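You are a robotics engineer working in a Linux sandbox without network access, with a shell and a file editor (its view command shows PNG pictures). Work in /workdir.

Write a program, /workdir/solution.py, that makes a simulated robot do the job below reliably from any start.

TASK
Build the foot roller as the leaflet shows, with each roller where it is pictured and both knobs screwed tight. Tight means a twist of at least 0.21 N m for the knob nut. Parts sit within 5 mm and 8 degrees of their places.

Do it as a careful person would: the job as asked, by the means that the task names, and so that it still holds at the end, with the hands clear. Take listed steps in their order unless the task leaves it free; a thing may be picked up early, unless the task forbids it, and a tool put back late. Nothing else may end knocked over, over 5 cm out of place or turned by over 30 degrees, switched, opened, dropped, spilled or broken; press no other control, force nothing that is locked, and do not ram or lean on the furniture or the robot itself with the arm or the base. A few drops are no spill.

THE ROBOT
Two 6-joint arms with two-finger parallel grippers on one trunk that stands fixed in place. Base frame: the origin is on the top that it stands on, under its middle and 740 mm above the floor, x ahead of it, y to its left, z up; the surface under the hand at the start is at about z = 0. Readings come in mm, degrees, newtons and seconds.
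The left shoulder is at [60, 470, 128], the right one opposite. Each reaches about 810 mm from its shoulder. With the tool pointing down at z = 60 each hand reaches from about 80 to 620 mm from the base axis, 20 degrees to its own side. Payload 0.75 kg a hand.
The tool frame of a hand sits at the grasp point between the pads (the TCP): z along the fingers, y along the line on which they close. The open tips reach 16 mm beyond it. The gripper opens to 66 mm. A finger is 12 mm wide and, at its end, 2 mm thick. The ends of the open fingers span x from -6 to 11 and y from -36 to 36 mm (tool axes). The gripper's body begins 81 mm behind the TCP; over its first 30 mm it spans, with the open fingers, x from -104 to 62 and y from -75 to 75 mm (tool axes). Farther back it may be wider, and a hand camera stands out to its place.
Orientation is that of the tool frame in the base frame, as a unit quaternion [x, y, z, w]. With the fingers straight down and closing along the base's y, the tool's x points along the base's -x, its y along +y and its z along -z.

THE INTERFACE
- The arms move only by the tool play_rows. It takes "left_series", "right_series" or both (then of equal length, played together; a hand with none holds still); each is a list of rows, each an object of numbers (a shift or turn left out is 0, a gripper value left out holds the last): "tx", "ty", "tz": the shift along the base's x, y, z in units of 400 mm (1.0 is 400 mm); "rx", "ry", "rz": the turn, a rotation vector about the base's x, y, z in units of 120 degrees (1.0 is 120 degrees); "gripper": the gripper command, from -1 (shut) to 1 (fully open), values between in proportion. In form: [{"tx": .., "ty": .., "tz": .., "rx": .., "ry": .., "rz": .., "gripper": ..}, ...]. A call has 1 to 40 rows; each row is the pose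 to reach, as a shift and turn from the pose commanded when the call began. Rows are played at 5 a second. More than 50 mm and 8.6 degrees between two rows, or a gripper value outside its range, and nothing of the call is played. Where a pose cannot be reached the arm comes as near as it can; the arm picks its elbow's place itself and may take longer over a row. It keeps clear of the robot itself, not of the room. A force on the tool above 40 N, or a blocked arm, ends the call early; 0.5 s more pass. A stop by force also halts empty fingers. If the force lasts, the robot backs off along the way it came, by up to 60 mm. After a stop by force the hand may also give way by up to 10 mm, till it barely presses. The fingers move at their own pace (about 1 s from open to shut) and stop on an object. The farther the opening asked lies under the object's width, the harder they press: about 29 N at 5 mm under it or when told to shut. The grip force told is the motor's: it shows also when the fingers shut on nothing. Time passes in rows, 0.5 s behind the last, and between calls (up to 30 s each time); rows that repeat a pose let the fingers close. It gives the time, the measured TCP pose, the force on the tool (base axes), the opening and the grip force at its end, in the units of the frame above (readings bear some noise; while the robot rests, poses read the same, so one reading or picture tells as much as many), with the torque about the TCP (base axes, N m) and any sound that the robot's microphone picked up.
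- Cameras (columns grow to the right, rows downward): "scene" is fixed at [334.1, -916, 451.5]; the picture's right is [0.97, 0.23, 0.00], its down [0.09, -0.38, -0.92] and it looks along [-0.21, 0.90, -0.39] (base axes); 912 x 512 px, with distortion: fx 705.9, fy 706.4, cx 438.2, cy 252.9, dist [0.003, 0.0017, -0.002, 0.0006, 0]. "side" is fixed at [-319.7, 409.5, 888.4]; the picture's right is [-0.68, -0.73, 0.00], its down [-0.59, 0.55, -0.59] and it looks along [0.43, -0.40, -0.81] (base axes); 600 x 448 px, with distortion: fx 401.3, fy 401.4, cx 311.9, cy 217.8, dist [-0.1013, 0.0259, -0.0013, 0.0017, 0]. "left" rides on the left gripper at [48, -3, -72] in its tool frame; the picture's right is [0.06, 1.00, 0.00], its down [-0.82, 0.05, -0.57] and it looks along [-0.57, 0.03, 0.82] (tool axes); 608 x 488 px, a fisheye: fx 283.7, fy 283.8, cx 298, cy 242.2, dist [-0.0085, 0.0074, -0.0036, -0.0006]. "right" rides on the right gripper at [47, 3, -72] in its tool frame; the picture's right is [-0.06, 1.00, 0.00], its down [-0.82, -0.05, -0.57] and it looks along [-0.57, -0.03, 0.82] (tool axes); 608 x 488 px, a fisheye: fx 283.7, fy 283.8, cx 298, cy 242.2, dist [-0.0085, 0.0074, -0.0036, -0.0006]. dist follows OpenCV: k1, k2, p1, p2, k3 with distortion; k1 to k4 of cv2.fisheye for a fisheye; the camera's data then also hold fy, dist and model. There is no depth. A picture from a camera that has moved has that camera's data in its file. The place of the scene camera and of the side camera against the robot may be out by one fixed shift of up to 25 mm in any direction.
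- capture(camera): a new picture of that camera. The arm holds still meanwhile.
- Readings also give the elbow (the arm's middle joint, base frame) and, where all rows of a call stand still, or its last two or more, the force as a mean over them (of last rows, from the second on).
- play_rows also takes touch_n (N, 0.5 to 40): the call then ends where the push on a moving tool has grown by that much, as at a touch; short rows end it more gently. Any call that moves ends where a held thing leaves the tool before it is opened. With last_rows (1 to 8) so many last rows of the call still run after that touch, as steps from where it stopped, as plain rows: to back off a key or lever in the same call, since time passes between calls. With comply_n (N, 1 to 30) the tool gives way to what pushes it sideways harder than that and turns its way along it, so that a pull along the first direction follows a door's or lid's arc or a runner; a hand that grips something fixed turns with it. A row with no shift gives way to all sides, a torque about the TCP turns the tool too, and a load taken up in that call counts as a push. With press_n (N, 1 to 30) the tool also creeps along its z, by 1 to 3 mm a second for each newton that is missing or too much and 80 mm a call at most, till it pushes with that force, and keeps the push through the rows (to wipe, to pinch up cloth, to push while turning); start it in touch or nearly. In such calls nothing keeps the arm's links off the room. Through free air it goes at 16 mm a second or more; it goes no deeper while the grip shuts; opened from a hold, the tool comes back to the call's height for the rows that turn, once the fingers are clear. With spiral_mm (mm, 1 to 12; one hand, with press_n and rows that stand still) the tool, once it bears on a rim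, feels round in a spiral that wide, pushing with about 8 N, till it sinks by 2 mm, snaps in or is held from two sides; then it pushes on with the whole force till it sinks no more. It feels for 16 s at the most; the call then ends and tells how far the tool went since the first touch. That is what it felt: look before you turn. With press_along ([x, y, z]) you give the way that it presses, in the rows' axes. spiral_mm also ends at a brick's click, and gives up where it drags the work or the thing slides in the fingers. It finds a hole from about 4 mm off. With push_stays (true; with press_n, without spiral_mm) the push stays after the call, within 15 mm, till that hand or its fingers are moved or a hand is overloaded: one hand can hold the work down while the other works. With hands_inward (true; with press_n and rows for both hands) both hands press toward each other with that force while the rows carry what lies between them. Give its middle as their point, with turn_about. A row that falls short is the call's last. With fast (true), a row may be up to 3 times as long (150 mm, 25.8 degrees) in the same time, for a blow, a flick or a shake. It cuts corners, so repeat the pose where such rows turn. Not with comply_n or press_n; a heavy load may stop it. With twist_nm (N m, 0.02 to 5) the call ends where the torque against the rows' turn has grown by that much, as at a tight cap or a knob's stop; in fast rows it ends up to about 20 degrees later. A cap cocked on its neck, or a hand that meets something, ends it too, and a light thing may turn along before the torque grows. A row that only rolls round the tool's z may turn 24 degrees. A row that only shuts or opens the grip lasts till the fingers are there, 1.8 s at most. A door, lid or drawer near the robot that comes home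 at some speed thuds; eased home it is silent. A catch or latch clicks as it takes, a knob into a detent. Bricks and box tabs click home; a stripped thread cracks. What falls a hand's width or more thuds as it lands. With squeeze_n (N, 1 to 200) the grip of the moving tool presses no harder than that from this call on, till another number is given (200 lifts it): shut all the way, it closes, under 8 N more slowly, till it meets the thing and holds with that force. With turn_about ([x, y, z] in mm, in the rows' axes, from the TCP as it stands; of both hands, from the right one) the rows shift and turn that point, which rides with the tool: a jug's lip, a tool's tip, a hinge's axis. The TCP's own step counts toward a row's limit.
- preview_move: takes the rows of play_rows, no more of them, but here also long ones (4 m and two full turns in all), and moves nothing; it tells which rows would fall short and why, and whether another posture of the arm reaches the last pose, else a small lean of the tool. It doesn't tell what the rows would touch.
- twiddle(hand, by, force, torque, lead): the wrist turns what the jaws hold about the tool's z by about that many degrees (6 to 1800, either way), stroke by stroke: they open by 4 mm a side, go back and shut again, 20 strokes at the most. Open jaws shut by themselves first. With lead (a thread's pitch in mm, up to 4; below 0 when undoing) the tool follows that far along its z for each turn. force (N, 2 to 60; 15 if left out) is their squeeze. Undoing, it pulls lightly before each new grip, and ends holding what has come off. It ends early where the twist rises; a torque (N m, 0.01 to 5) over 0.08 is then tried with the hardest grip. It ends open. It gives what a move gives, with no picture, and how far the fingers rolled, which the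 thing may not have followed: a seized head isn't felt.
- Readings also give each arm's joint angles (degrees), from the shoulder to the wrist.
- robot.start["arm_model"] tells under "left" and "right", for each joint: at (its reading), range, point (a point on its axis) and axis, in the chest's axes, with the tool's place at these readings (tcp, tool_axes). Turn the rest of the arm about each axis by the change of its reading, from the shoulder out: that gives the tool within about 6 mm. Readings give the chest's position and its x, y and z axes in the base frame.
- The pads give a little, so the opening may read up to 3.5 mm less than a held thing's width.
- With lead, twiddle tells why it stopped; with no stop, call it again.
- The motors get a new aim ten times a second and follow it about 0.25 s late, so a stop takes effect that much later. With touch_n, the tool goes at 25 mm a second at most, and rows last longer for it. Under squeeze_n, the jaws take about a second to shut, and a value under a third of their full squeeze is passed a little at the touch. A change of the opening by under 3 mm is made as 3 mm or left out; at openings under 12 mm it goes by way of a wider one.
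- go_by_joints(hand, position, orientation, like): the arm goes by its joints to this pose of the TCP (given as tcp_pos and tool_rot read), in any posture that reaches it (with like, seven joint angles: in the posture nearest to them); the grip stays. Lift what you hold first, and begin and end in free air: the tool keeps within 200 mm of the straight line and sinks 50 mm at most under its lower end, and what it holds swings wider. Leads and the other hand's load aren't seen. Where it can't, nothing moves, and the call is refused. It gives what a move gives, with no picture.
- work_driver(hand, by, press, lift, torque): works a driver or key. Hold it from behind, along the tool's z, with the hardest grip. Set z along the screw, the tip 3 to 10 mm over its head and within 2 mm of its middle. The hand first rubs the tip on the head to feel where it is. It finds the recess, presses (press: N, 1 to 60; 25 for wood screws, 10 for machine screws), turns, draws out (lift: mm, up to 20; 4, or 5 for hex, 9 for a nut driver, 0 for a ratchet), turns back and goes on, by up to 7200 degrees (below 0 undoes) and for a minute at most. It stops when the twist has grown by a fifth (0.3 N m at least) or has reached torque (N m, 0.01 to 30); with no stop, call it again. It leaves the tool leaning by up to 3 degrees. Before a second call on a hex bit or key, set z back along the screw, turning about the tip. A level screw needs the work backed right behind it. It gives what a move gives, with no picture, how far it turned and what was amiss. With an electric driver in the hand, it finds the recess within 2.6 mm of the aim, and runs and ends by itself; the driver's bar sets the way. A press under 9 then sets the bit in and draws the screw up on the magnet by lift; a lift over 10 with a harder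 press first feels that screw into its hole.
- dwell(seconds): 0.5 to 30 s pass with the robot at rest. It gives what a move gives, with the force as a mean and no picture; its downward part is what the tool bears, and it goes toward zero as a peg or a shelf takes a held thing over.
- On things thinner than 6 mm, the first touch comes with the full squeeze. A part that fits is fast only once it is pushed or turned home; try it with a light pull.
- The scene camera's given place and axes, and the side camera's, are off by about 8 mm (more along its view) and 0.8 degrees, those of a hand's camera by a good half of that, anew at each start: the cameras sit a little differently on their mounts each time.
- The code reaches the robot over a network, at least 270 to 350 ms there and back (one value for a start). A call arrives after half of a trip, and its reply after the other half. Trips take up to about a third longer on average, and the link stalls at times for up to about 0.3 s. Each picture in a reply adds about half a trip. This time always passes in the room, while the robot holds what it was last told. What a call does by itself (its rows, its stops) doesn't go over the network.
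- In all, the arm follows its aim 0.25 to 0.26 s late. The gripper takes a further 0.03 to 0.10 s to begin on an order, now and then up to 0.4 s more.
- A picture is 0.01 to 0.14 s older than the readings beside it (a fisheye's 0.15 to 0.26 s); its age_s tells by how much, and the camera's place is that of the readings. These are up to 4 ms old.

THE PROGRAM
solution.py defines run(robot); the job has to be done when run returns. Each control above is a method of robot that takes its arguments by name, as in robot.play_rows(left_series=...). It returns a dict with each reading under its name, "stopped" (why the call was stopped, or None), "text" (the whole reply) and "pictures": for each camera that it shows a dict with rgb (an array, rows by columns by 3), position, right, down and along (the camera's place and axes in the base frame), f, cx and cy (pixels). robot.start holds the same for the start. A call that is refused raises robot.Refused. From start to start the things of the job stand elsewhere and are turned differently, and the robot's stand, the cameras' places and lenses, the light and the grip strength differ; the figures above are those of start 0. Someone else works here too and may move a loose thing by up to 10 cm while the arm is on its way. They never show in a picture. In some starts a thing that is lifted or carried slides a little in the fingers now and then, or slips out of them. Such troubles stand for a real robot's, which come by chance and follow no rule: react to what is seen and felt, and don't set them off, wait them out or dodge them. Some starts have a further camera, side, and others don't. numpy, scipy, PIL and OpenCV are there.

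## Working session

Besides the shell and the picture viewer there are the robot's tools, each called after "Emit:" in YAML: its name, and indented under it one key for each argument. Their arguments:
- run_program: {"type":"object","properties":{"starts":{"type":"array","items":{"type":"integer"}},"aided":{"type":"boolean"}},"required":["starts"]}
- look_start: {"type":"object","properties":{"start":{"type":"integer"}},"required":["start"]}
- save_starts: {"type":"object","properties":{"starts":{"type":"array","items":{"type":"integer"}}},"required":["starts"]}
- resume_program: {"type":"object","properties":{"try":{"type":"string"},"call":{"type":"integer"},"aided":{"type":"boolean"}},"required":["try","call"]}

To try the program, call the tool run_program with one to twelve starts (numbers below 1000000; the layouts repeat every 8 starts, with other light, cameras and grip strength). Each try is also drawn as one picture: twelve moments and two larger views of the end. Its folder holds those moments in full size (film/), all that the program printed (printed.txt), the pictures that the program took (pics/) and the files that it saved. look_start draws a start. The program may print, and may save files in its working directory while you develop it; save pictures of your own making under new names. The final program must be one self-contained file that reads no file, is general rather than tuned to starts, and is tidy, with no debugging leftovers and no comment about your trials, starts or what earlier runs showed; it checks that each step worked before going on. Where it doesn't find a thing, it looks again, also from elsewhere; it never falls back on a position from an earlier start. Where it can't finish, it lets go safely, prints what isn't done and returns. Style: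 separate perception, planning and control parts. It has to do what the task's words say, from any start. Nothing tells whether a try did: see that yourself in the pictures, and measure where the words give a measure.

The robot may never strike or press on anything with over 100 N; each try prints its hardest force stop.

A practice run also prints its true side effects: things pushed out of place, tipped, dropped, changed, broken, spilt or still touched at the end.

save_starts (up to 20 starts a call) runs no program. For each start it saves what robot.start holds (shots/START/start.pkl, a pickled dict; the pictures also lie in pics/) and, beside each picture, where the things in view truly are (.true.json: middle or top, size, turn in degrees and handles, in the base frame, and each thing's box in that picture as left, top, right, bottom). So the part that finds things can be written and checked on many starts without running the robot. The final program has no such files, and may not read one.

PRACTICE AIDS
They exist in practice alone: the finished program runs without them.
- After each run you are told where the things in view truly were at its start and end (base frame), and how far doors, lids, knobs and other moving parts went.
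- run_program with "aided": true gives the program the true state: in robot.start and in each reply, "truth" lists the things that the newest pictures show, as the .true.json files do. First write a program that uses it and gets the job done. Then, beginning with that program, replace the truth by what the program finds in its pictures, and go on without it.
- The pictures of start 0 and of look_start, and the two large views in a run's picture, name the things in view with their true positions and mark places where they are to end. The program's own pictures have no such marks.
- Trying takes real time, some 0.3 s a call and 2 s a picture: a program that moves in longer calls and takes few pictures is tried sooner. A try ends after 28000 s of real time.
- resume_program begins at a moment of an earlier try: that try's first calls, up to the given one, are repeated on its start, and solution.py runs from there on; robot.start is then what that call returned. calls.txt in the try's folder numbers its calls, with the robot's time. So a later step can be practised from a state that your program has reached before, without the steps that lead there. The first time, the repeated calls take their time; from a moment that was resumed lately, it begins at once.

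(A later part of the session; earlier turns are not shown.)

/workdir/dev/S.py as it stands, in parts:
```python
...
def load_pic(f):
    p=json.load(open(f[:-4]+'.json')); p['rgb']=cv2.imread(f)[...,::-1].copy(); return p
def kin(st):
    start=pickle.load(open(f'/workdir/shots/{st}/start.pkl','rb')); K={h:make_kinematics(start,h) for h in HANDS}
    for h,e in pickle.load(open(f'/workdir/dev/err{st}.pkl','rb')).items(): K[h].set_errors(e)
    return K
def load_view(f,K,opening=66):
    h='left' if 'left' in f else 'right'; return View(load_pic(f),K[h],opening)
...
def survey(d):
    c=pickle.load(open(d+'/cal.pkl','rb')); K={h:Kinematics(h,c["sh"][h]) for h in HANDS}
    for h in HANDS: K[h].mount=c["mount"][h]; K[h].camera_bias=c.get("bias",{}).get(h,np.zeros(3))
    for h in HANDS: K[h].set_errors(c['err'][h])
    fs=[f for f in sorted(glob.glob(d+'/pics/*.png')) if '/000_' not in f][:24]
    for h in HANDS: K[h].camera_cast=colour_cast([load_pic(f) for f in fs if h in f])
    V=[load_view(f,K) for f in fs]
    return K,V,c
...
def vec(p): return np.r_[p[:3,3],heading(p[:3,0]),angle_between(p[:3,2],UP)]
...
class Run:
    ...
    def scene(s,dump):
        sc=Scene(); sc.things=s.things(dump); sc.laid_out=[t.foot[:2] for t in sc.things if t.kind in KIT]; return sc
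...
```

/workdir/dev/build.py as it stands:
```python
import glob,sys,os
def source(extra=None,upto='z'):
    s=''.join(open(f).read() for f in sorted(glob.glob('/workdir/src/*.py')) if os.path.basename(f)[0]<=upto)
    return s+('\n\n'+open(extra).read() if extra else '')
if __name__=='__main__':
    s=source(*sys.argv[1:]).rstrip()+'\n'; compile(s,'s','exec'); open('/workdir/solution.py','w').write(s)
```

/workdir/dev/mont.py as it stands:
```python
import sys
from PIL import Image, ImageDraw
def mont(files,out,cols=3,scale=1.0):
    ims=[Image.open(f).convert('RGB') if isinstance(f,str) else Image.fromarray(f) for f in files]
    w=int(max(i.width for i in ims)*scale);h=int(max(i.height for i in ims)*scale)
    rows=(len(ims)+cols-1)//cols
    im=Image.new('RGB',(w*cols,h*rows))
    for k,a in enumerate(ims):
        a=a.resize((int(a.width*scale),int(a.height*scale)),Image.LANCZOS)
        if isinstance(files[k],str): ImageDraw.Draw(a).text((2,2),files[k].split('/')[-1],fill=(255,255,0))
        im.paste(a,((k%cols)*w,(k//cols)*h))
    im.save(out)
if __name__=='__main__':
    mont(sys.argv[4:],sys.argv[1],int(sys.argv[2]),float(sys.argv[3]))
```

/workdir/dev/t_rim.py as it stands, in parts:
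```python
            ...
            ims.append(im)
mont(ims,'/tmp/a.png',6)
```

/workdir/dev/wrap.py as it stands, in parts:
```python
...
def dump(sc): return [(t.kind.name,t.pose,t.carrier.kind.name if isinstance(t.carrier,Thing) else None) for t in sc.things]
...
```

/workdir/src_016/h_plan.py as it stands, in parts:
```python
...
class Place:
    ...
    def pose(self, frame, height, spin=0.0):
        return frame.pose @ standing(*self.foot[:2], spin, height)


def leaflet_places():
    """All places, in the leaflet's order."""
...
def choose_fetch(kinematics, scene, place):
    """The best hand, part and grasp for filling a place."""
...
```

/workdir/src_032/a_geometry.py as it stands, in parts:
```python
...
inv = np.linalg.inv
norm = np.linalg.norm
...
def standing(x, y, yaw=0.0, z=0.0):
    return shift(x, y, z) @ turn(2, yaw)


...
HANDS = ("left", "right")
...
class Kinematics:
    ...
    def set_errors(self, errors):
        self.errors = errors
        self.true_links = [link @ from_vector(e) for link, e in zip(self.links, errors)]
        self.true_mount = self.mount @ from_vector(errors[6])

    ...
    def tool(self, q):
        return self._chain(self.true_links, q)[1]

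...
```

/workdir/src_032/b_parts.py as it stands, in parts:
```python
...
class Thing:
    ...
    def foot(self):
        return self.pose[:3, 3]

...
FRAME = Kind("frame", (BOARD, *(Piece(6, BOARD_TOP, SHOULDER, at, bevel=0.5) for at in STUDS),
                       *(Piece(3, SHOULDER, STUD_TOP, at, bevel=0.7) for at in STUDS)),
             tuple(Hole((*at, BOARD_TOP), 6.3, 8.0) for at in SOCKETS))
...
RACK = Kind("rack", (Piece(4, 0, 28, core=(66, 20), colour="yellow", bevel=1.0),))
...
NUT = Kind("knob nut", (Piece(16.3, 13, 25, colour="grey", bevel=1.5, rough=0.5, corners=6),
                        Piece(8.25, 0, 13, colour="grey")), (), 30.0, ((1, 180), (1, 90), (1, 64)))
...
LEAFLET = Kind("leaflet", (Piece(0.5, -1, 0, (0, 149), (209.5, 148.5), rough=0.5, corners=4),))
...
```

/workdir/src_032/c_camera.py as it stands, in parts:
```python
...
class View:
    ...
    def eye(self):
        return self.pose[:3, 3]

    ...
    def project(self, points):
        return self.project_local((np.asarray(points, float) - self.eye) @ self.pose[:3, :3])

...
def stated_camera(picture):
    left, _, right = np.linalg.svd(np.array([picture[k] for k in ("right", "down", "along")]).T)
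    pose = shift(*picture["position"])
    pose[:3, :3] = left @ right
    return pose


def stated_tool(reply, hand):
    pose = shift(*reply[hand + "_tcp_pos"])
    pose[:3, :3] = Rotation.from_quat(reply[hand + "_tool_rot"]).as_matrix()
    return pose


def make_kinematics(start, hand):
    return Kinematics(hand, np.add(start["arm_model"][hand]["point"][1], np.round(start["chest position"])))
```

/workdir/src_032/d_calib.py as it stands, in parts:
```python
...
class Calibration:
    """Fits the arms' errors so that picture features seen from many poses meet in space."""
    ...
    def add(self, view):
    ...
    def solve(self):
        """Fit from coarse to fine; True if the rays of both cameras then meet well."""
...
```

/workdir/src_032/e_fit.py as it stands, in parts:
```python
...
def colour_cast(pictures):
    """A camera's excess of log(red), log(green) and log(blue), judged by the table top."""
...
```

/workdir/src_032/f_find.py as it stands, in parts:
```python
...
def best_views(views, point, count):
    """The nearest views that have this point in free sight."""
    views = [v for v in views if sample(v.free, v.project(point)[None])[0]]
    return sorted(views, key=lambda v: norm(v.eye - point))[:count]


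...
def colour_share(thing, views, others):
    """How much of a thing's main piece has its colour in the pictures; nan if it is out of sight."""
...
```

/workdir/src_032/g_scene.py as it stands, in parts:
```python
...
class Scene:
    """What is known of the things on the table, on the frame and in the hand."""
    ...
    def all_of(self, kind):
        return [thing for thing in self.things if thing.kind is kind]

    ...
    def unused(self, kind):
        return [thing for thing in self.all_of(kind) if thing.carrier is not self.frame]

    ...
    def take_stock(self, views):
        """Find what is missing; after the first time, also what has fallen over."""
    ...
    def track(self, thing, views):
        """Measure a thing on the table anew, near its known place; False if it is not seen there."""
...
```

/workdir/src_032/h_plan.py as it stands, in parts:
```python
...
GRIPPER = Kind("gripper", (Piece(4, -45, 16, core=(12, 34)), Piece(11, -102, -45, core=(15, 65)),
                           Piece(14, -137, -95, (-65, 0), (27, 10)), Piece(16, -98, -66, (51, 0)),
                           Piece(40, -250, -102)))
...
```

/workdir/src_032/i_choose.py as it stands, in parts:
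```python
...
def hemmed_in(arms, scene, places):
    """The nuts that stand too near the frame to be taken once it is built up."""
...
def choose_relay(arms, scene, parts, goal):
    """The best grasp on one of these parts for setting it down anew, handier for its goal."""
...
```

```bash
cd /workdir/runs/033_start5186; ls pics | grep png | tail -150 | tr '\n' ' '; ls film; cat ../../dev/evalall.py | head -40; cat ../../src/f_find.py
```

```text
118_right.png 127_right.png 129_right.png 133_right.png 138_right.png 142_right.png 144_right.png 151_right.png 153_right.png 155_right.png 158_right.png 162_right.png 167_right.png 170_right.png 173_right.png 178_right.png 181_right.png 183_right.png 188_right.png 191_right.png 197_right.png 200_right.png 203_right.png 208_right.png 210_right.png 217_right.png 220_right.png 226_right.png 230_right.png 232_right.png 240_right.png 242_right.png 246_right.png 249_right.png 255_right.png 259_left.png 261_left.png 269_left.png 271_left.png 274_left.png 278_left.png 285_left.png 288_left.png 290_left.png 296_left.png 298_left.png 303_left.png 306_left.png 312_left.png 316_right.png 318_right.png 327_right.png 329_right.png 333_right.png 336_right.png 341_right.png 345_right.png 347_right.png 354_right.png 356_right.png 359_right.png 363_right.png 368_right.png 372_left.png 374_left.png 382_left.png 384_left.png 388_left.png 391_left.png 396_left.png 399_left.png 401_left.png 408_left.png 410_left.png 414_left.png 417_left.png 422_left.png 426_left.png 428_left.png 433_left.png 435_left.png 438_left.png 441_left.png 448_left.png 453_right.png 455_right.png 463_right.png 465_right.png 469_right.png 472_right.png 479_right.png 482_left.png 485_right.png 487_right.png 492_left.png 495_left.png 497_left.png 502_left.png 504_left.png 507_left.png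 511_left.png 514_left.png 519_left.png 523_right.png 525_right.png 531_right.png 533_right.png 539_right.png 544_right.png 549_right.png 553_left.png 555_left.png 560_right.png 562_right.png 663_right.png 672_left.png 674_left.png 676_left.png 678_left.png 682_right.png 684_right.png 686_right.png 688_right.png 690_right.png 693_left.png 696_left.png 698_left.png 700_left.png 703_right.png 705_right.png 707_right.png 709_right.png 711_right.png 713_right.png 716_left.png 718_left.png 721_left.png 723_left.png 725_left.png 728_right.png 730_right.png 732_right.png 734_right.png 737_left.png 739_left.png 741_left.png 743_left.png 745_left.png 748_left.png 751_right.png 00_0s.png
01_53s.png
02_95s.png
03_165s.png
04_236s.png
05_377s.png
06_522s.png
07_759s.png
08_897s.png
09_1106s.png
10_1294s.png
11_1534s.png
from S import *
import S
got=[]
S.fit=lambda *a,**k:(got.append(fit(*a,**k)),got[-1])[1]
from collections import defaultdict
D=defaultdict(list)
for r in sorted(glob.glob('/workdir/runs/01[78]*'))[int(sys.argv[1])::2]:
    K,V,_=survey(r); sc=Scene(); sc.take_stock(V); R=Run(r); T0=R.things(R.fits[4]['scene'])
    worst=max(min(norm(t.foot-o.foot)+(50*(t.pose[:3,0]@o.pose[:3,0]<0) if t.kind in(FRAME,CHEEK) else 0) for o in T0 if o.kind is t.kind) for t in sc.things)
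    if sc.missing or worst>3: print(r[-3:],'missing',[k.name for k in sc.missing],worst)
    for f in R.fits:
        if f['tag']=='relocate' or len(f['views'])!=1 or f['support']>0.56 or (r.endswith('105') and f['n']>490): continue
        v=R.view(f['views'][0][0]); sc=R.scene(f['scene'])
        t=next((o for o in sc.things if o.kind.name==f['kind'] and np.allclose(o.pose,f['before'])),Thing(KINDS[f['kind']],f['before']))
        got.clear()
        ok=getattr(sc,f['tag'])(t,v if f['tag']=='track_held' else [v])
        g=next((x for x in got if np.allclose(x.pose,t.pose)),max(got,key=lambda x:x.support))
        if ok!=f['ok']: print(r[-3:],f['n'],f['tag'],f['kind'],f['ok'],'->',ok,round(f['support'],2),round(g.support,2))
        if ok: D[f['tag'],f['kind']].append((f['support'],g.support))
for k,v in sorted(D.items()): print(*k,len(v),np.min(v,0),np.mean(v,0))
# ======================================================================================
# Perception: finding things on the table
# ======================================================================================

CELL = 3.0
WELL_SEEN = 0.47


def best_views(views, point, count):
    """The nearest views that have this point in free sight."""
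    views = [v for v in views if sample(v.free, v.project(point)[None])[0]]
    return sorted(views, key=lambda v: norm(v.eye - point))[:count]


def resting(kind, axis=0, angle=0.0):
    """Pose of a thing that lies on the table, turned so, with its middle over the origin."""
    if kind is LEAFLET:
        return raised(turn(0, LEAFLET_SLOPE), 6)
    pose = turn(axis, angle) @ shift(0, 0, -kind.height / 2)
    return raised(pose, -Thing(kind, pose).heights.min())


def colour_share(thing, views, others):
    """How much of a thing's main piece has its colour in the pictures; nan if it is out of sight."""
    piece = thing.kind.pieces[0]
    middle = piece.points.mean(0)
    points = apply(thing.pose, middle + (piece.points - middle) * 0.7)
    others = [other for other in others if other is not thing]
    shares = []
    for view in views:
        pixels = view.project(points)
        seen = sample(view.free, pixels) > 0
        if others:
            seen &= ~Solids(others).hide(points, view.eye, -1.0).any(0)
        colours = likeness(sample(view.rgb, pixels))
        shares.extend((1 - colours["table"] if piece.colour == "steel" else colours[piece.colour])[seen])
    return np.mean(shares) if len(shares) > len(points) / 4 else np.nan


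def label_lead(board, views):
    """How much greener a board is where its label should be than on its other side."""
    sides = []
    for side in (-1, 1):
        points = apply(board.pose, [(x, 24 * side, 10) for x in (0, -12, -6, 12, -45, -35, 35, 45)])
        facing = [v for v in views if side * unit(v.eye - points[0]) @ board.pose[:3, 1] > 0.2]
        drops = []
        for view in best_views(facing, points[0], 5):
            red, green, _ = np.log(sample(view.rgb, view.project(points)).T + 8.0)
            drops.append(np.median((red - green)[4:]) - np.median((red - green)[:4]))
        sides.append(np.clip(np.median(drops) / 0.2, 0, 1) if drops else 0.5)
    return sides[0] - sides[1]


class Overhead:
    """The table, or a board on it that serves as a shelf, pieced together from several views."""

    def __init__(self, views, shelf=None):
        self.views, self.levels = views, {}
        self.shelf, self.floor = shelf, shelf.foot[2] + shelf.kind.pieces[0].high if shelf else 0.0
        self.grid = np.stack(np.meshgrid(np.arange(-260, 560, CELL), np.arange(-620, 620, CELL),
                                         indexing="ij"), axis=-1).astype(np.float32)

    def colours(self, z):
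        """Likeness maps of the median colour on a level plane near height z."""
        z = min((4, 22, 46), key=lambda level: abs(level - z))
        if z not in self.levels:
            points = np.dstack([self.grid, np.full(self.grid.shape[:2], self.floor + z)])
            stack = np.full((len(self.views),) + points.shape, 255, np.uint8)
            count = np.zeros(points.shape[:2], int)
            for layer, view in zip(stack, self.views):
                pixels = view.project(points)
                seen = (sample(view.free, pixels) > 0) & (norm(points - view.eye, axis=2) < 1.8 * view.eye[2])
                layer[seen] = sample(view.rgb, pixels)[seen]
                count += seen
            median = np.take_along_axis(np.sort(stack, axis=0), count[None, ..., None] // 2, axis=0)[0]
            self.levels[z] = {name: share * (count > 0) for name, share in likeness(median).items()}
        return self.levels[z]

    def guesses(self, kind, rest, count, taken, around=None):
        """Poses at which a patch of the kind's colour has the shape of its main piece."""
        piece = kind.pieces[0]
        corners = apply(rest, piece.points)
        level = 7.5 if kind is LEAFLET else corners[:, 2].mean()
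        share = self.colours(1.7 * level)[piece.colour].astype(np.float32)
        size = int(norm(corners[:, :2], axis=1).max() / CELL) + 5
        patch = np.dstack([*np.mgrid[-size:size + 1, -size:size + 1] * CELL, np.full((2 * size + 1,) * 2, level)])
        is_round = piece.core == (0, 0) and abs(rest[2, 2]) > 0.9
        yaws = [0.0] if is_round else np.linspace(0, 180, 6 + size // 2, endpoint=False)
        scores = []
        for yaw in yaws:
            solid = Solids([Thing(Kind("", (piece,)), turn(2, yaw) @ rest)])
            distance = solid.distance(patch.reshape(-1, 3)).reshape(patch.shape[:2])
            inside, ring = distance < 1.5, (distance > 5) & (distance < 11)
            scores.append(cv2.filter2D(share, -1, inside / inside.sum() - ring / ring.sum()))
        best = np.max(scores, axis=0)
        peaks = np.argwhere((best == ndimage.maximum_filter(best, 9)) & (best > 0.12))
        poses = []
        for i, j in sorted(peaks, key=lambda peak: -best[tuple(peak)]):
            spot = np.r_[self.grid[i, j], self.floor + level]
            if len(poses) == count:
                break
            if not (around and norm(spot[:2] - around[0][:2]) > around[1]
                    or self.shelf and Solids([self.shelf]).distance(spot[None])[0] > level + 1
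                    or taken and Solids(taken).distance(np.array([spot, (*spot[:2], self.floor + 6)])).min() < 4):
                poses.append(standing(*spot[:2], yaws[np.argmax([s[i, j] for s in scores])], self.floor))
        flips = (0,) if is_round or kind in (*ROUND, RACK) else range(0, 360, 45 if kind is NUT else 180)
        return [pose @ turn(2, flip) @ rest for pose in poses for flip in flips]

    def find(self, kinds, known, fallen=False):
        """Things of these kinds that are not known yet, the best borne out first."""
        found = []
        for kind, wanted in kinds.items():
            for tumble in ((0, 0),) * (kind is not AXLE) + kind.tumbles * fallen:
                for pose in self.guesses(kind, resting(kind, *tumble), wanted + 3, known):
                    thing = Thing(kind, pose)
                    found.append((self.confirm(thing, known), thing))
        chosen = []
        for support, thing in sorted(found, key=lambda pair: -pair[0]):
            if (support > WELL_SEEN and sum(t.kind is thing.kind for t in chosen) < kinds[thing.kind]
                    and not (chosen and Solids(chosen).distance(thing.core[None])[0] < 8)):
                chosen.append(thing)
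        return chosen

    def confirm(self, thing, known):
        """Fit a guessed thing to the views that show it best; gives the support."""
        views = best_views(self.views, thing.core, 7)
        for share in (1.0, 0.4):
            result = fit_loose(thing, views, known, 4 * share, 1.2 * share, 6 * share)
            thing.pose = result.pose
        if result.count < 30 or not colour_share(thing, views, known) > 0.35:
            return 0.0
        return result.support + (0.1 * label_lead(thing, self.views) if thing.kind in (FRAME, CHEEK) else 0)
```

View /workdir/runs/033_start5186/film.png

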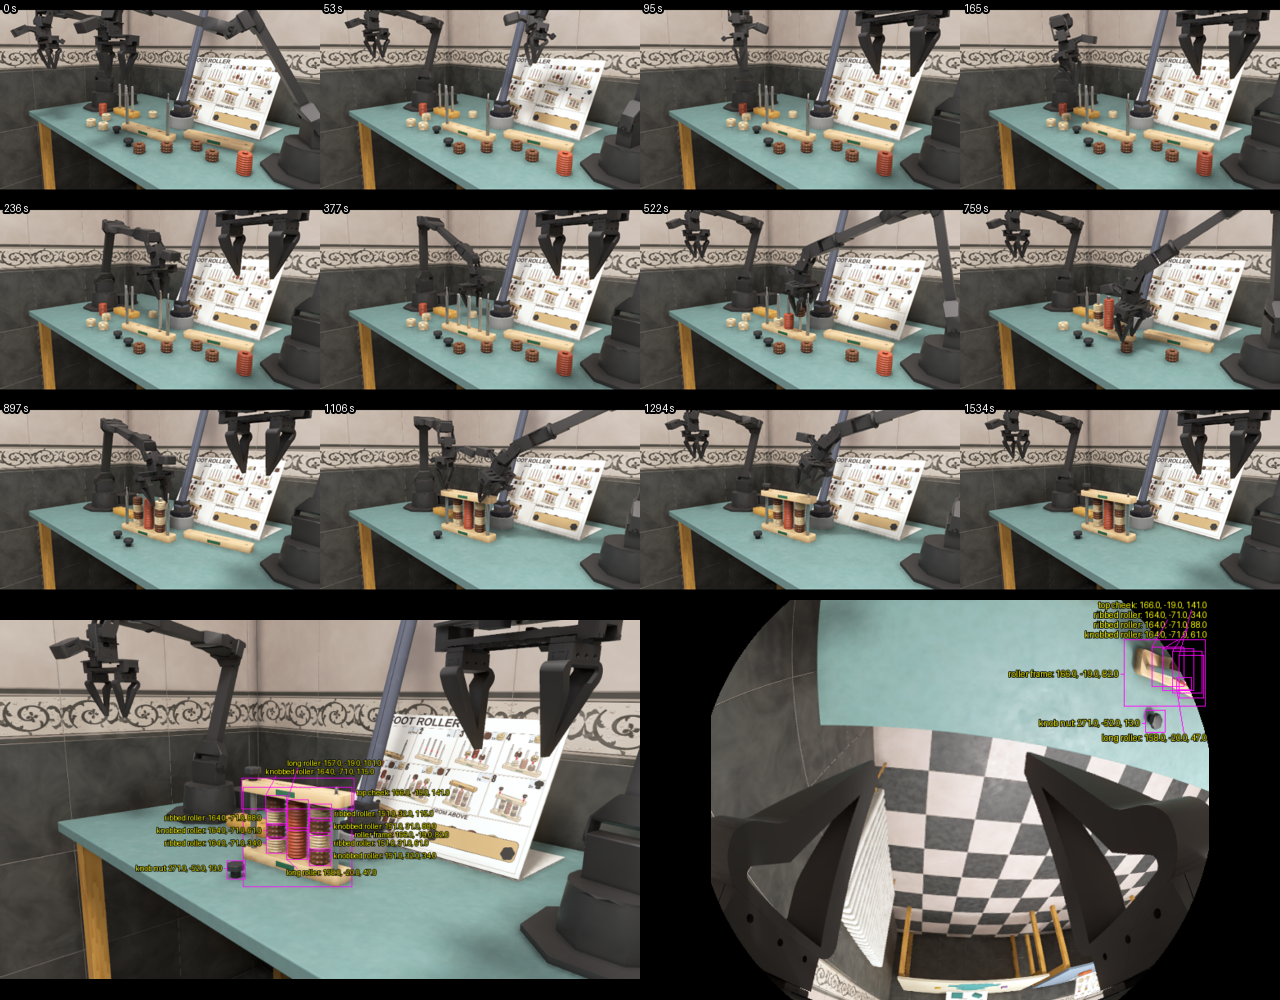

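```bash
cd /workdir/dev; cat ../src/h_plan.py; cat > t5186.py <<'EOF'
from S import *
R=Run('032_start178')
st=[s for n,s in sorted(R.c['states'].items()) if s['done'][-2] and not s['done'][-1]][0]
sc=R.scene(st['things']); sc.laid_out=st['extra']['laid_out']; K=list(R.K.values())
print([(t.kind.name,vec(t.pose)) for t in sc.things if t.kind in (FRAME,NUT,GRIPPER,LEAFLET)], len(st['extra']['mishaps']))
sc.things=[t for t in sc.things if t.kind is not GRIPPER]
nut=sc.unused(NUT)[0]; P=leaflet_places()
for x,y in ((271,-52),(277,-51),(265,-52),(260,-52)):
  for yaw in (47,62,77,92):
    nut.pose=standing(x,y,yaw,0)
    g=choose_fetch(K,sc,P[-1]); r=choose_relay(K,sc,[nut],P[-1].pose(sc.frame,0)[:3,3])
    print(x,y,yaw,'fetch',round(g.cost,1),getattr(g,'hand',None),'relay',round(r.cost,1), len(hemmed_in(K,sc,P)))
EOF
python3 t5186.py
```

```text
# ======================================================================================
# Planning: clearance and routes
# ======================================================================================

FULL_OPENING = 66.0
LONGEST_SPAN = 594.0
FOREARM_RADIUS = 48.0
ABOVE_ALL = STUD_TOP + 22

POLE_FOOT = Kind("pole", (Piece(54, 0, 48), Piece(40, 48, 105)))
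POLE_TUBE = Kind("pole", (Piece(27, 0, 700),))
ARM_BASE = Kind("base", (Piece(105, -30, 6), Piece(68, 0, 86), Piece(10, 0, 68, (-130, 0), (55, 42))))
KEEP_OUT = Solids([Thing(Kind("zone", (Piece(119, -200, -42),)), np.eye(4))])  # the arm's own guard
GRIPPER = Kind("gripper", (Piece(4, -45, 16, core=(12, 34)), Piece(11, -102, -45, core=(15, 65)),
                           Piece(14, -137, -95, (-65, 0), (27, 10)), Piece(16, -98, -66, (51, 0)),
                           Piece(40, -250, -102)))
TURRET = Solids([Thing(Kind("turret", (Piece(20, -45, 24, core=(2, 34)),)), np.eye(4))])
UPPER_LINK = Solids([Thing(Kind("link", (Piece(20, 0, 70, core=(0, 34)), Piece(18, 70, 300, core=(0, 6)))),
                           np.eye(4))])


class Trouble(Exception):
    """A step did not work as planned."""


def gripper_balls(opening):
    """Balls (x, y, z, radius) that fill the gripper, in tool axes."""
    rail = itertools.product((-15, 0, 15), np.linspace(-65, 65, 11), [-91], [11])
    bracket = itertools.product((-92, -74, -56, -38), (-10, 10), (-109, -123), [14])
    balls = [*rail, *bracket, (51, 0, -82, 16), *((0, 0, z, 40) for z in (-135, -165, -195, -215))]
    for z in (14.5, 10, 4, -3, -11, -20, -29, -38, -50, -62, -74):
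        half, thick = (np.interp(-z, (-16, 40, 50), sizes) for sizes in ((6, 21, 24), (2, 19, 44)))
        radius = min(thick / 2, 10)
        for x in np.linspace(radius - half, half - radius, 3):
            for y in np.linspace(radius, thick - radius, 3 if thick > 20 else 1):
                balls += [(x, side * (opening / 2 + y), z, radius) for side in (-1, 1)]
    return np.array(balls, float)


def skin_balls(kind):
    """Small balls over the surface of a thing, in its own axes."""
    balls = []
    for piece in kind.pieces:
        ring = piece.points[piece.corners:2 * piece.corners, :2]
        ring = np.r_[ring, ring[:1]]
        run = np.r_[0, np.cumsum(norm(np.diff(ring, axis=0), axis=1))]
        for stop in np.arange(0, run[-1], 9):
            for z in np.linspace(piece.low, piece.high, int((piece.high - piece.low) / 14) + 2):
                balls.append([*(np.interp(stop, run, c) for c in ring.T), z, 0.5])
    return np.array(balls)


class Room:
    """The room that one hand has among the things, with what it holds."""

    def __init__(self, kinematics, things, opening, load=None, grip=None):
        self.kinematics = kinematics
        self.balls = gripper_balls(opening)
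        self.own = len(self.balls)
        if load is not None:
            skin = skin_balls(load)
            self.balls = np.r_[self.balls, np.c_[apply(grip, skin[:, :3]), skin[:, 3]]]
        x, y, _ = kinematics.shoulder
        things = [thing for thing in things if thing.carrier is not kinematics]
        self.solids = Solids([*things, Thing(ARM_BASE, shift(x, y, 0)), Thing(ARM_BASE, shift(x, -y, 0)),
                              Thing(POLE_FOOT, np.eye(4)), Thing(POLE_TUBE, shift(0, 0, 90) @ turn(1, -20))])

    def span(self, q):
        return norm(self.kinematics.frames(q)[4][:3, 3] - self.kinematics.shoulder)

    def joints(self, pose):
        """Joint angles for a pose that is well within reach, else None."""
        q = self.kinematics.joints(pose, 2)
        if q is None or q[4] < 14 or np.any((q < JOINT_LOW + 3) | (q > JOINT_HIGH - 3)):
            return None
        return q if self.span(q) < LONGEST_SPAN else None

    def gap(self, q):
        """The least distance between the hand or the forearm and anything else."""
        if q is None:
            return -np.inf
        frames = self.kinematics.frames(q)
        points = apply(frames[6] @ inv(self.kinematics.true_mount), self.balls[:, :3])
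        as_read = apply(self.kinematics.read_tool(q), self.balls[:self.own, :3]) - self.kinematics.shoulder
        distance = np.min([self.solids.distance(points), 3 * points[:, 2] - 2 * self.balls[:, 3],
                           TURRET.distance(apply(inv(frames[1]), points)),
                           UPPER_LINK.distance(apply(inv(frames[1] @ turn(1, q[1])), points))], axis=0)
        distance[:self.own] = np.minimum(distance[:self.own], KEEP_OUT.distance(as_read))
        forearm = np.linspace(frames[2][:3, 3], frames[4][:3, 3], 16)[:-1]
        return min((distance - self.balls[:, 3]).min(), self.solids.distance(forearm).min() - FOREARM_RADIUS)

    def gap_at(self, pose):
        return self.gap(self.joints(pose))

    def highest(self, pose, rise):
        """The pose raised by so much, or by as much of it as the arm's reach and room allow."""
        least = min(self.gap_at(pose), 3.0)
        for height in np.r_[np.arange(10, rise, 10), rise]:
            if self.joints(raised(pose, height)) is None or self.gap_at(raised(pose, height)) < least - 1:
                return raised(pose, max(height - 10, 0))
        return raised(pose, rise)

    def lifted(self, q, rise):
        """A posture that much higher, with the fingers leaning outward as far as reach demands."""
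        pose = raised(self.kinematics.tool(q), rise)
        for lean in (0, 12, 24, 36):
            high = self.joints(moved(pose, np.r_[0, 0, 0, -lean * turn(2, q[0])[:3, 1]]))
            if high is not None:
                return high
        return None

    def route(self, start, goal, margin=16.0):
        """Postures from start to goal, with room all along the straight ways between them."""
        weights = np.array([7.0, 7.0, 6.0, 3.5, 3.5, 1.5])
        ends = [(q, min(self.gap(q), margin) - 1.5) for q in (start, goal)]

        def roomy(q):
            return self.gap(q) > min(margin, *(gap + 0.15 * norm((q - end) * weights) for end, gap in ends))

        def passable(a, b):
            return all(roomy(q) for q in np.linspace(a, b, int(norm((a - b) * weights) / 14) + 2))

        if passable(start, goal):
            return [start, goal]
        chance = np.random.default_rng(0)
        nodes = [self.lifted(q, rise) for q in np.linspace(start, goal, 4) for rise in (25, 60, 110, 170)]
        nodes += [self.lifted(q + chance.normal(size=6) * 70 / weights, chance.uniform(0, 150))
                  for q in np.linspace(start, goal, 40)]
        nodes = np.array([start, goal] + [q for q in nodes if q is not None and roomy(q)])
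        costs = norm((nodes[:, None] - nodes) * weights, axis=2) + 40
        costs[0, 1] = np.inf
        for _ in range(150):
            before = dijkstra(costs, indices=0, return_predecessors=True)[1]
            if before[1] < 0:
                break
            way = [1]
            while way[0]:
                way.insert(0, before[way[0]])
            barred = next(((a, b) for a, b in zip(way, way[1:]) if not passable(nodes[a], nodes[b])), None)
            if barred is None:
                return list(nodes[way])
            costs[barred] = np.inf
        raise Trouble("there is no free way for the hand")


[('leaflet', array([-66.05,  78.38,   4.47,  88.82,  60.  ])), ('frame', array([171.66, -16.67,   1.37,  96.88,   0.  ])), ('knob nut', array([ 275.08,  -50.51,    0.  , -149.99,    0.  ])), ('knob nut', array([ 189.58, -112.7 ,  152.57,   82.84,    0.  ])), ('gripper', array([ 315.39, -425.04,  274.89, -169.44,  179.52]))] 1
271 -52 47 fetch 2.4 left relay 1.1 0
271 -52 62 fetch 3.8 right relay 1.2 0
271 -52 77 fetch 2.4 left relay 2.2 0
271 -52 92 fetch 1.4 left relay 1.4 0
277 -51 47 fetch 1.9 left relay 0.6 0
277 -51 62 fetch 2.9 left relay 0.5 0
277 -51 77 fetch 2.4 left relay 0.5 0
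277 -51 92 fetch 1.5 left relay 0.9 0
265 -52 47 fetch 3.3 left relay 2.4 0
265 -52 62 fetch 3.8 right relay 2.3 0
265 -52 77 fetch 2.9 left relay 2.3 0
265 -52 92 fetch 2.3 left relay 2.2 0
260 -52 47 fetch 3.5 right relay 2.6 0
260 -52 62 fetch 4.1 left relay 2.3 0
260 -52 77 fetch 3.1 left relay 2.8 0
260 -52 92 fetch 2.8 left relay 2.8 0
```

```bash
cd /workdir/dev; sed -n 85,207p ../src/a_geometry.py; cat ../src/c_camera.py | sed -n 1,100p; ls ../runs/033_start5186/pics | head -12; cat ../runs/033_start5186/pics/672_left.json | head -c 1200; tail -3 ../runs/033_start5186/calls.txt
```

```text
def swing(a, b):
    """Rotation vector of the shortest turn that takes direction a to direction b."""
    return unit(np.cross(a, b)) * angle_between(a, b)


# ======================================================================================
# Arm kinematics
# ======================================================================================

HANDS = ("left", "right")
UPPER_ARM, ELBOW_OFFSET, FOREARM, HAND_LENGTH = 300.0, 60.0, 300.0, 199.8
JOINT_AXES = (2, 1, 1, 0, 1, 2)
JOINT_LOW = np.array([-172.0, -100.0, 16.0, -170.0, -102.0, -172.0])
JOINT_HIGH = np.array([172.0, 67.0, 175.0, 170.0, 123.5, 172.0])


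class Kinematics:
    """One arm, as its readings describe it and as it truly is.

    The errors are a small shift and turn before each of the six joints and before the camera.
    """

    def __init__(self, hand, shoulder):
        self.hand, self.shoulder = hand, np.asarray(shoulder, float)
        self.mount, self.camera_bias, self.camera_cast = np.eye(4), np.zeros(3), np.zeros(3)
        self.links = [shift(*shoulder), np.eye(4), shift(ELBOW_OFFSET, 0, UPPER_ARM) @ turn(1, -90),
                      shift(FOREARM, 0, 0), np.eye(4), turn(1, 90)]
        self.spread = np.tile([0.4, 0.4, 0.4, 0.12, 0.12, 0.12], (7, 1))
        self.spread[0] = 2.0, 2.0, 0.4, 0.25, 0.25, 0.25
        self.spread[range(6), np.add(JOINT_AXES, 3)] = 1.5, 0.7, 0.7, 3.5, 2.5, 4.0
        self.spread[6] = 6.0, 6.0, 6.0, 0.35, 0.35, 0.35
        self.set_errors(np.zeros((7, 6)))

    def fit_mount(self, tools, cameras):
        """From pairs of stated poses: the camera's place on the tool, and its fixed shift in the base."""
        tools, cameras = np.array(tools), np.array(cameras)
        slopes = np.concatenate([np.c_[tool[:3, :3], np.eye(3)] for tool in tools])
        shifts = np.linalg.lstsq(slopes, (cameras - tools)[:, :3, 3].ravel(), rcond=None)[0]
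        self.mount, self.camera_bias = shift(*shifts[:3]), shifts[3:]
        self.mount[:3, :3] = Rotation.from_matrix((inv(tools) @ cameras)[:, :3, :3]).mean().as_matrix()
        self.set_errors(self.errors)

    def set_errors(self, errors):
        self.errors = errors
        self.true_links = [link @ from_vector(e) for link, e in zip(self.links, errors)]
        self.true_mount = self.mount @ from_vector(errors[6])

    @staticmethod
    def _chain(links, q):
        pose, joints = np.eye(4), []
        for link, axis, angle in zip(links, JOINT_AXES, q):
            joints.append(pose @ link)
            pose = joints[-1] @ turn(axis, angle)
        return joints, pose @ shift(0, 0, HAND_LENGTH)

    def read_tool(self, q):
        return self._chain(self.links, q)[1]

    def tool(self, q):
        return self._chain(self.true_links, q)[1]

    def camera(self, q):
        return self.tool(q) @ self.true_mount

    def frames(self, q):
        """True poses of the six joints and of the camera."""
        joints, tool = self._chain(self.true_links, q)
        return joints + [tool @ self.true_mount]

    def jacobian(self, q, point):
        """Shift of a point that rides on the tool, and the tool's turn, per degree of each joint."""
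        joints = self.frames(q)[:6]
        axes = np.array([f[:3, a] for f, a in zip(joints, JOINT_AXES)])
        levers = point - np.array([f[:3, 3] for f in joints])
        return np.c_[np.radians(np.cross(axes, levers)), axes].T

    def error_jacobian(self, q):
        """Shift and turn of the camera per unit of each error."""
        frames = self.frames(q)
        out = np.zeros((6, 7, 6))
        for k, f in enumerate(frames):
            out[:3, k, :3] = out[3:, k, 3:] = f[:3, :3]
            out[:3, k, 3:] = np.radians(np.cross(f[:3, :3].T, frames[6][:3, 3] - f[:3, 3])).T
        return out.reshape(6, -1)

    def read_joints(self, pose):
        """Joint angles at which the tool reads as this pose; None if it is out of reach."""
        wrist = pose[:3, 3] - HAND_LENGTH * pose[:3, 2] - self.shoulder
        span, upper = norm(wrist), np.hypot(UPPER_ARM, ELBOW_OFFSET)
        if not 20 < span < upper + FOREARM:
            return None
        bend = np.arctan2(ELBOW_OFFSET, UPPER_ARM)
        lift = np.arccos((upper ** 2 + span ** 2 - FOREARM ** 2) / (2 * upper * span))
        fold = np.arccos((upper ** 2 + FOREARM ** 2 - span ** 2) / (2 * upper * FOREARM))
        arm = np.degrees([np.arctan2(wrist[1], wrist[0]),
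                          np.arctan2(norm(wrist[:2]), wrist[2]) - lift - bend, np.pi - fold + bend])
        rest = (turn(2, arm[0]) @ turn(1, arm[1] + arm[2] - 90)).T @ pose
        roll = heading([-rest[2, 2], rest[1, 2]])
        pitch = np.degrees(np.arccos(np.clip(rest[0, 2], -1, 1)))
        rest = (turn(0, roll) @ turn(1, pitch + 90)).T @ rest
        return np.r_[arm, roll, pitch, heading(rest[:2, 0])]

    def joints(self, pose, rounds=3):
        """Joint angles that truly put the tool at this pose; None if it is out of reach."""
        offsets = self.errors[range(6), np.add(JOINT_AXES, 3)]
        aim = pose
        for k in range(rounds):
            q = self.read_joints(aim)
            if q is None:
                return None
            q = q - offsets
            if k < rounds - 1:
                aim = aim @ inv(self.tool(q)) @ pose
        return q


def pointing_down(point, yaw, lean=0.0, roll=0.0):
    """Tool pose with the camera looking toward yaw and the fingers leaning that way by lean."""
    return shift(*point) @ turn(2, yaw) @ turn(0, roll) @ turn(1, 180 - lean)


# ======================================================================================
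# Perception: pictures
# ======================================================================================

# A finger as two convex parts, each given by sections (z, least x, most x, thickness) in tool axes.
FINGER = (((16, -6, 6, 2), (-45, -20, 23.5, 19)), ((-45, -22, 23.5, 45), (-81, -22, 26, 45)))
FIELD_OF_VIEW = 58.5


def silhouette(points, eye):
    """The corners, in order, of the outline of a convex set of points as seen from the eye."""
    rays = unit(points - eye)
    middle = unit(rays.max(0) + rays.min(0))
    side = unit(np.cross(middle, np.eye(3)[np.abs(middle).argmin()]))
    flat = rays @ np.c_[side, np.cross(middle, side)] / np.maximum(rays @ middle, 0.02)[:, None]
    return points[cv2.convexHull(flat.astype(np.float32), returnPoints=False)[:, 0]]


def disc(radius):
    return cv2.getStructuringElement(cv2.MORPH_ELLIPSE, (2 * radius + 1,) * 2)


def without_cast(rgb, cast):
    """The picture with a colour cast taken out; what is burnt out stays white."""
    values = np.arange(256.0)[:, None]
    table = values * np.exp(-cast * np.minimum((255 - values) / 50, 1))
    return table.round().astype(np.uint8)[np.asarray(rgb, np.uint8), range(3)]


class View:
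    """A picture from a hand camera, with the arm's joint angles at which it was taken."""

    def __init__(self, picture, kinematics, opening):
        self.rgb = without_cast(picture["rgb"], kinematics.camera_cast)
        self.focal = np.array([picture["f"], picture["fy"]])
        self.centre = np.array([picture["cx"], picture["cy"]])
        self.lens = np.r_[np.asarray(picture["dist"], float)[::-1], 1.0]
        self.hand, self.kinematics, self.opening = kinematics.hand, kinematics, opening
        tool = shift(*-kinematics.camera_bias) @ stated_camera(picture) @ inv(kinematics.mount)
        self.q = kinematics.read_joints(tool)
        self.update()

    def update(self):
        self.pose = self.kinematics.camera(self.q)
        self.tool = self.kinematics.tool(self.q)
        vars(self).pop("free", None)

    @cached_property
    def free(self):
        """Mask of the pixels that show the room rather than the fingers or the lens's rim."""
        mask = np.zeros(self.rgb.shape[:2], np.uint8)
        radius = int(np.radians(FIELD_OF_VIEW) * self.focal[0])
        cv2.circle(mask, self.centre.astype(int), radius, 1, -1)
        mask[:2] = mask[:, :2] = mask[:, -2:] = mask[-50:] = 0
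        for side, sections in itertools.product((-1, 1), FINGER):
            corners = [(x, side * (self.opening / 2 + y), z)
                       for z, *span, thick in sections for x in span for y in (0, thick)]
            corners = silhouette(apply(self.tool, corners), self.eye)
            outline = np.linspace(corners, np.roll(corners, -1, axis=0), 8, axis=1).reshape(-1, 3)
            cv2.fillPoly(mask, [self.project(outline).round().astype(np.int32)], 0)
        return cv2.erode(mask, disc(3))

    @property
    def eye(self):
        return self.pose[:3, 3]

    def project_local(self, p):
        radius = np.hypot(p[..., 0], p[..., 1]) + 1e-12
        angle = np.arctan2(radius, p[..., 2])
        scale = angle * np.polyval(self.lens, np.minimum(angle, 1.5) ** 2) / radius
        return p[..., :2] * scale[..., None] * self.focal + self.centre

    def project(self, points):
        return self.project_local((np.asarray(points, float) - self.eye) @ self.pose[:3, :3])

    def local_rays(self, pixels):
        flat = (np.asarray(pixels, float) - self.centre) / self.focal
        angle = bent = norm(flat, axis=-1, keepdims=True) + 1e-12
        for _ in range(5):
            angle = bent / np.polyval(self.lens, angle ** 2)
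        return np.concatenate([flat / bent * np.sin(angle), np.cos(angle)], axis=-1)


def stated_camera(picture):
    left, _, right = np.linalg.svd(np.array([picture[k] for k in ("right", "down", "along")]).T)
    pose = shift(*picture["position"])
    pose[:3, :3] = left @ right
    return pose


def stated_tool(reply, hand):
    pose = shift(*reply[hand + "_tcp_pos"])
    pose[:3, :3] = Rotation.from_quat(reply[hand + "_tool_rot"]).as_matrix()
    return pose


def make_kinematics(start, hand):
    return Kinematics(hand, np.add(start["arm_model"][hand]["point"][1], np.round(start["chest position"])))


000_left.json
000_left.png
000_right.json
000_right.png
000_scene.json
000_scene.png
000_side.json
000_side.png
008_left.json
008_left.png
011_left.json
011_left.png
{"position": [290.8, 224.9, 323.8], "right": [0.4415, -0.8967, -0.0289], "down": [-0.6988, -0.364, 0.6158], "along": [-0.5627, -0.2517, -0.7874], "f": 283.7, "cx": 298.0, "cy": 242.2, "fy": 283.8, "dist": [-0.0085, 0.0074, -0.0036, -0.0006], "model": "fisheye", "age_s": 0.179}688 1526.4 s play_rows
689 1526.8 s capture
690 1533.7 s play_rows
```

Emit:
save_starts:
  starts: [5186]

```text
shots/5186: start.pkl, pics/000_scene.true.json, pics/000_right.true.json, pics/000_left.true.json, pics/000_side.true.json
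```

```bash
cd /workdir/dev; cat > recon.py <<'EOF'
from S import *
def recon(d,st):
    d='/workdir/runs/'+d; start=pickle.load(open(f'/workdir/shots/{st}/start.pkl','rb')); K={h:make_kinematics(start,h) for h in HANDS}
    fs=sorted([f for f in glob.glob(d+'/pics/*.png') if '/000_' not in f],key=lambda f:int(os.path.basename(f).split('_')[0]))
    for h in HANDS:
        K[h].mount=inv(stated_tool(start,h))@stated_camera(start['pictures'][h]); K[h].set_errors(K[h].errors)
        K[h].camera_cast=colour_cast([load_pic(f) for f in fs[:24] if h in f])
    V=[load_view(f,K) for f in fs[:24]]; C=Calibration(K)
    for v in V: C.add(v)
    print('solved',C.solve())
    return K,V,{int(os.path.basename(f).split('_')[0]):f for f in fs}
if __name__=='__main__':
    print([Run('032_start%d'%s).c['bias'] for s in (170,171,178)])
    K,V,F=recon('033_start5186',5186); sc=Scene(); sc.take_stock(V)
    for t in sc.things: print(t.kind.name,vec(t.pose))
    pickle.dump((K,F,[(t.kind.name,t.pose,t.carrier.kind.name if t.carrier else None) for t in sc.things]),open('/tmp/r5186.pkl','wb')) if 0 else None
    ims=[]
    for n in (672,674,676,678,682,684,686,688,690,693):
        v=load_view(F[n],K); im=v.rgb.copy(); cv2.circle(im,v.project((271,-52,13)).round().astype(int),25,(255,0,0)); cv2.putText(im,str(n),(10,30),0,1,(255,255,0),2); ims.append(cv2.resize(im,(380,305),interpolation=cv2.INTER_AREA))
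    mont(ims,'/tmp/a.png',5)
EOF
python3 recon.py
```

```text
[{'left': array([ 0.42, -0.74,  0.33]), 'right': array([-1.06,  0.7 , -0.03])}, {'left': array([0.67, 0.88, 0.18]), 'right': array([-0.05, -1.59,  0.05])}, {'left': array([0.49, 0.46, 0.16]), 'right': array([-0.37, -0.87,  0.19])}]
solved True
leaflet [-65.72  78.83   3.69  88.88  60.  ]
frame [172.17 -16.86   1.65  96.6    0.  ]
long roller [ 156.73 -340.34    0.82    0.      0.  ]
long roller [183.17 360.79   0.48   0.     0.  ]
knobbed roller [151.76 189.86   0.2    0.     0.  ]
top cheek [ 59.25 200.29   0.88 101.62   0.  ]
ribbed roller [   9.86 -163.05    0.36    0.      0.  ]
knobbed roller [295.96  88.02   0.99   0.     0.  ]
knobbed roller [229.99 137.73   0.6    0.     0.  ]
knobbed roller [178.02 263.57   0.43   0.     0.  ]
ribbed roller [ 187.76 -263.99    1.16    0.      0.  ]
ribbed roller [ 275.99 -234.12    1.43    0.      0.  ]
rack [  76.72 -271.68   -0.24   91.5     0.  ]
knob nut [249.57 -96.84   0.71 -20.47   0.  ]
ribbed roller [ 262.76 -165.13    1.51    0.      0.  ]
knob nut [291.12  28.61   0.78  -1.1    0.  ]
axle [  78.02 -317.64    4.65   91.5     0.22]
axle [  76.81 -271.66    4.69   91.5     0.29]
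axle [  75.57 -225.68    4.58   91.5     0.32]
```

View /tmp/a.png

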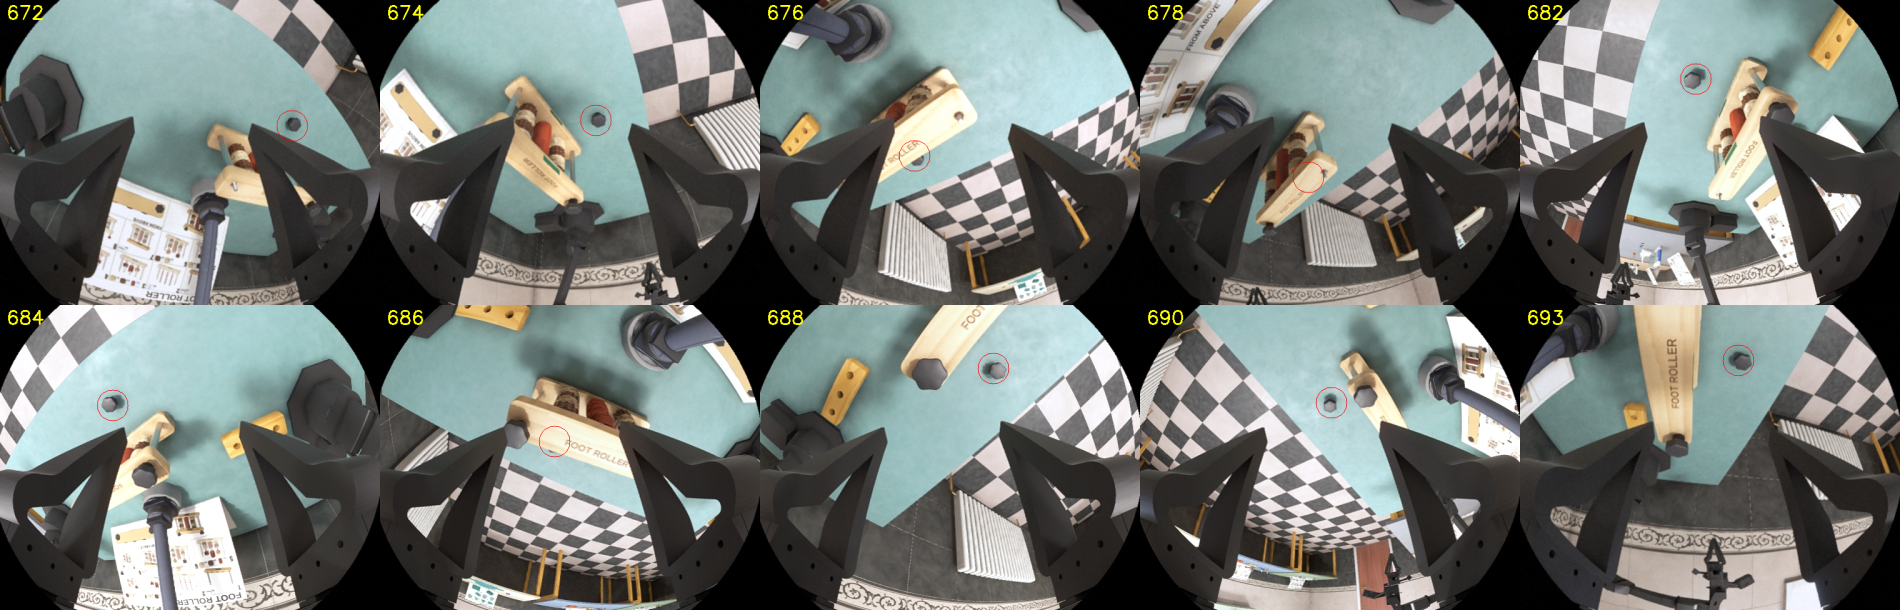

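```bash
cd /workdir/dev; cat > t5186b.py <<'EOF'
from recon import *
K,V,F=recon('033_start5186',5186); sc=Scene(); sc.take_stock(V)
late=[load_view(F[n],K) for n in (672,674,682,684,688,690,693)]
fr=sc.frame; nut=min(sc.all_of(NUT),key=lambda t:t.foot[1]); other=max(sc.all_of(NUT),key=lambda t:t.foot[1])
nut.pose=standing(277,-50,47,0.5); base=[t for t in sc.things if t.kind in (FRAME,RACK,LEAFLET,NUT)]; sc.things=base
print(sc.track(nut,late),vec(nut.pose)); P=nut.pose
for n,f in F.items():
    if n<72 or n>670: continue
    v=load_view(f,K)
    for t in (nut,other):
        if t is other and n>485: continue
        if best_views([v],t.middle,5) and norm(v.eye-t.foot)<1.6*v.eye[2]:
            c=colour_share(t,[v],sc.things)
            if c<0.55:
                p=t.pose; ok=sc.track(t,[v]); t.pose=p
                print(n,v.hand,'relaid' if t is nut else 'other','share %.2f'%c,ok,v.tool[:3,3])
EOF
python3 t5186b.py
```

```text
solved True
True [276.99 -50.11   0.6   37.26   0.  ]
72 right relaid share 0.00 False [ 145.31 -221.14  259.1 ]
75 right relaid share 0.00 False [ 212.44 -173.48  321.13]
82 right relaid share 0.00 False [249.71 -98.12 198.85]
92 right relaid share 0.00 False [ 247.73 -100.98  205.37]
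95 right relaid share 0.08 False [276.01 -50.46  67.02]
158 right other share 0.52 True [161.69 -19.52 137.39]
162 right other share 0.46 True [162.18 -19.94 116.94]
178 right relaid share 0.52 True [  75.84 -228.03  297.51]
181 right other share 0.44 True [167.83 -69.02 290.96]
183 right other share 0.48 True [169.22 -68.34 176.  ]
197 right other share 0.41 True [170.16 -69.2  206.21]
242 right other share 0.42 True [156.06   3.47 227.43]
246 right relaid share 0.51 True [161.8  -19.32 190.73]
246 right other share 0.44 True [161.8  -19.32 190.73]
249 right other share 0.50 True [163.25 -19.87  88.75]
269 left relaid share 0.00 False [152.36 191.12 206.77]
269 left other share 0.02 False [152.36 191.12 206.77]
278 left other share 0.51 False [157.06  33.21  98.03]
306 left relaid share 0.21 False [169.37 -71.14  91.93]
316 right relaid share 0.50 True [ 184.57 -264.08  198.52]
327 right relaid share 0.00 False [ 184.84 -267.59  203.7 ]
333 right other share 0.54 True [155.6   33.1  166.54]
341 right other share 0.51 True [157.2   34.05 204.19]
356 right other share 0.54 True [165.73 -46.87 215.26]
359 right relaid share 0.53 True [167.37 -71.91 180.42]
359 right other share 0.54 True [167.37 -71.91 180.42]
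363 right relaid share 0.46 True [169.17 -71.4  109.53]
368 right relaid share 0.43 True [168.81 -72.44 205.4 ]
368 right other share 0.43 True [168.81 -72.44 205.4 ]
408 left relaid share 0.00 False [228.71 138.23 204.6 ]
408 left other share 0.01 False [228.71 138.23 204.6 ]
463 right relaid share 0.47 True [ 260.44 -169.78  204.6 ]
469 right other share 0.51 True [155.09  31.46 168.09]
485 right other share 0.49 True [162.32 -19.47 203.83]
487 right relaid share 0.46 True [169.84 -69.01 207.25]
507 left relaid share 0.12 False [171.56 -15.78 189.15]
511 left relaid share 0.44 True [170.75 -15.7  170.94]
539 right relaid share 0.51 False [ 187.69 -113.1   188.29]
544 right relaid share 0.50 False [ 188.72 -113.9   176.03]
663 right relaid share 0.49 True [ 188.28 -115.14  195.79]
```

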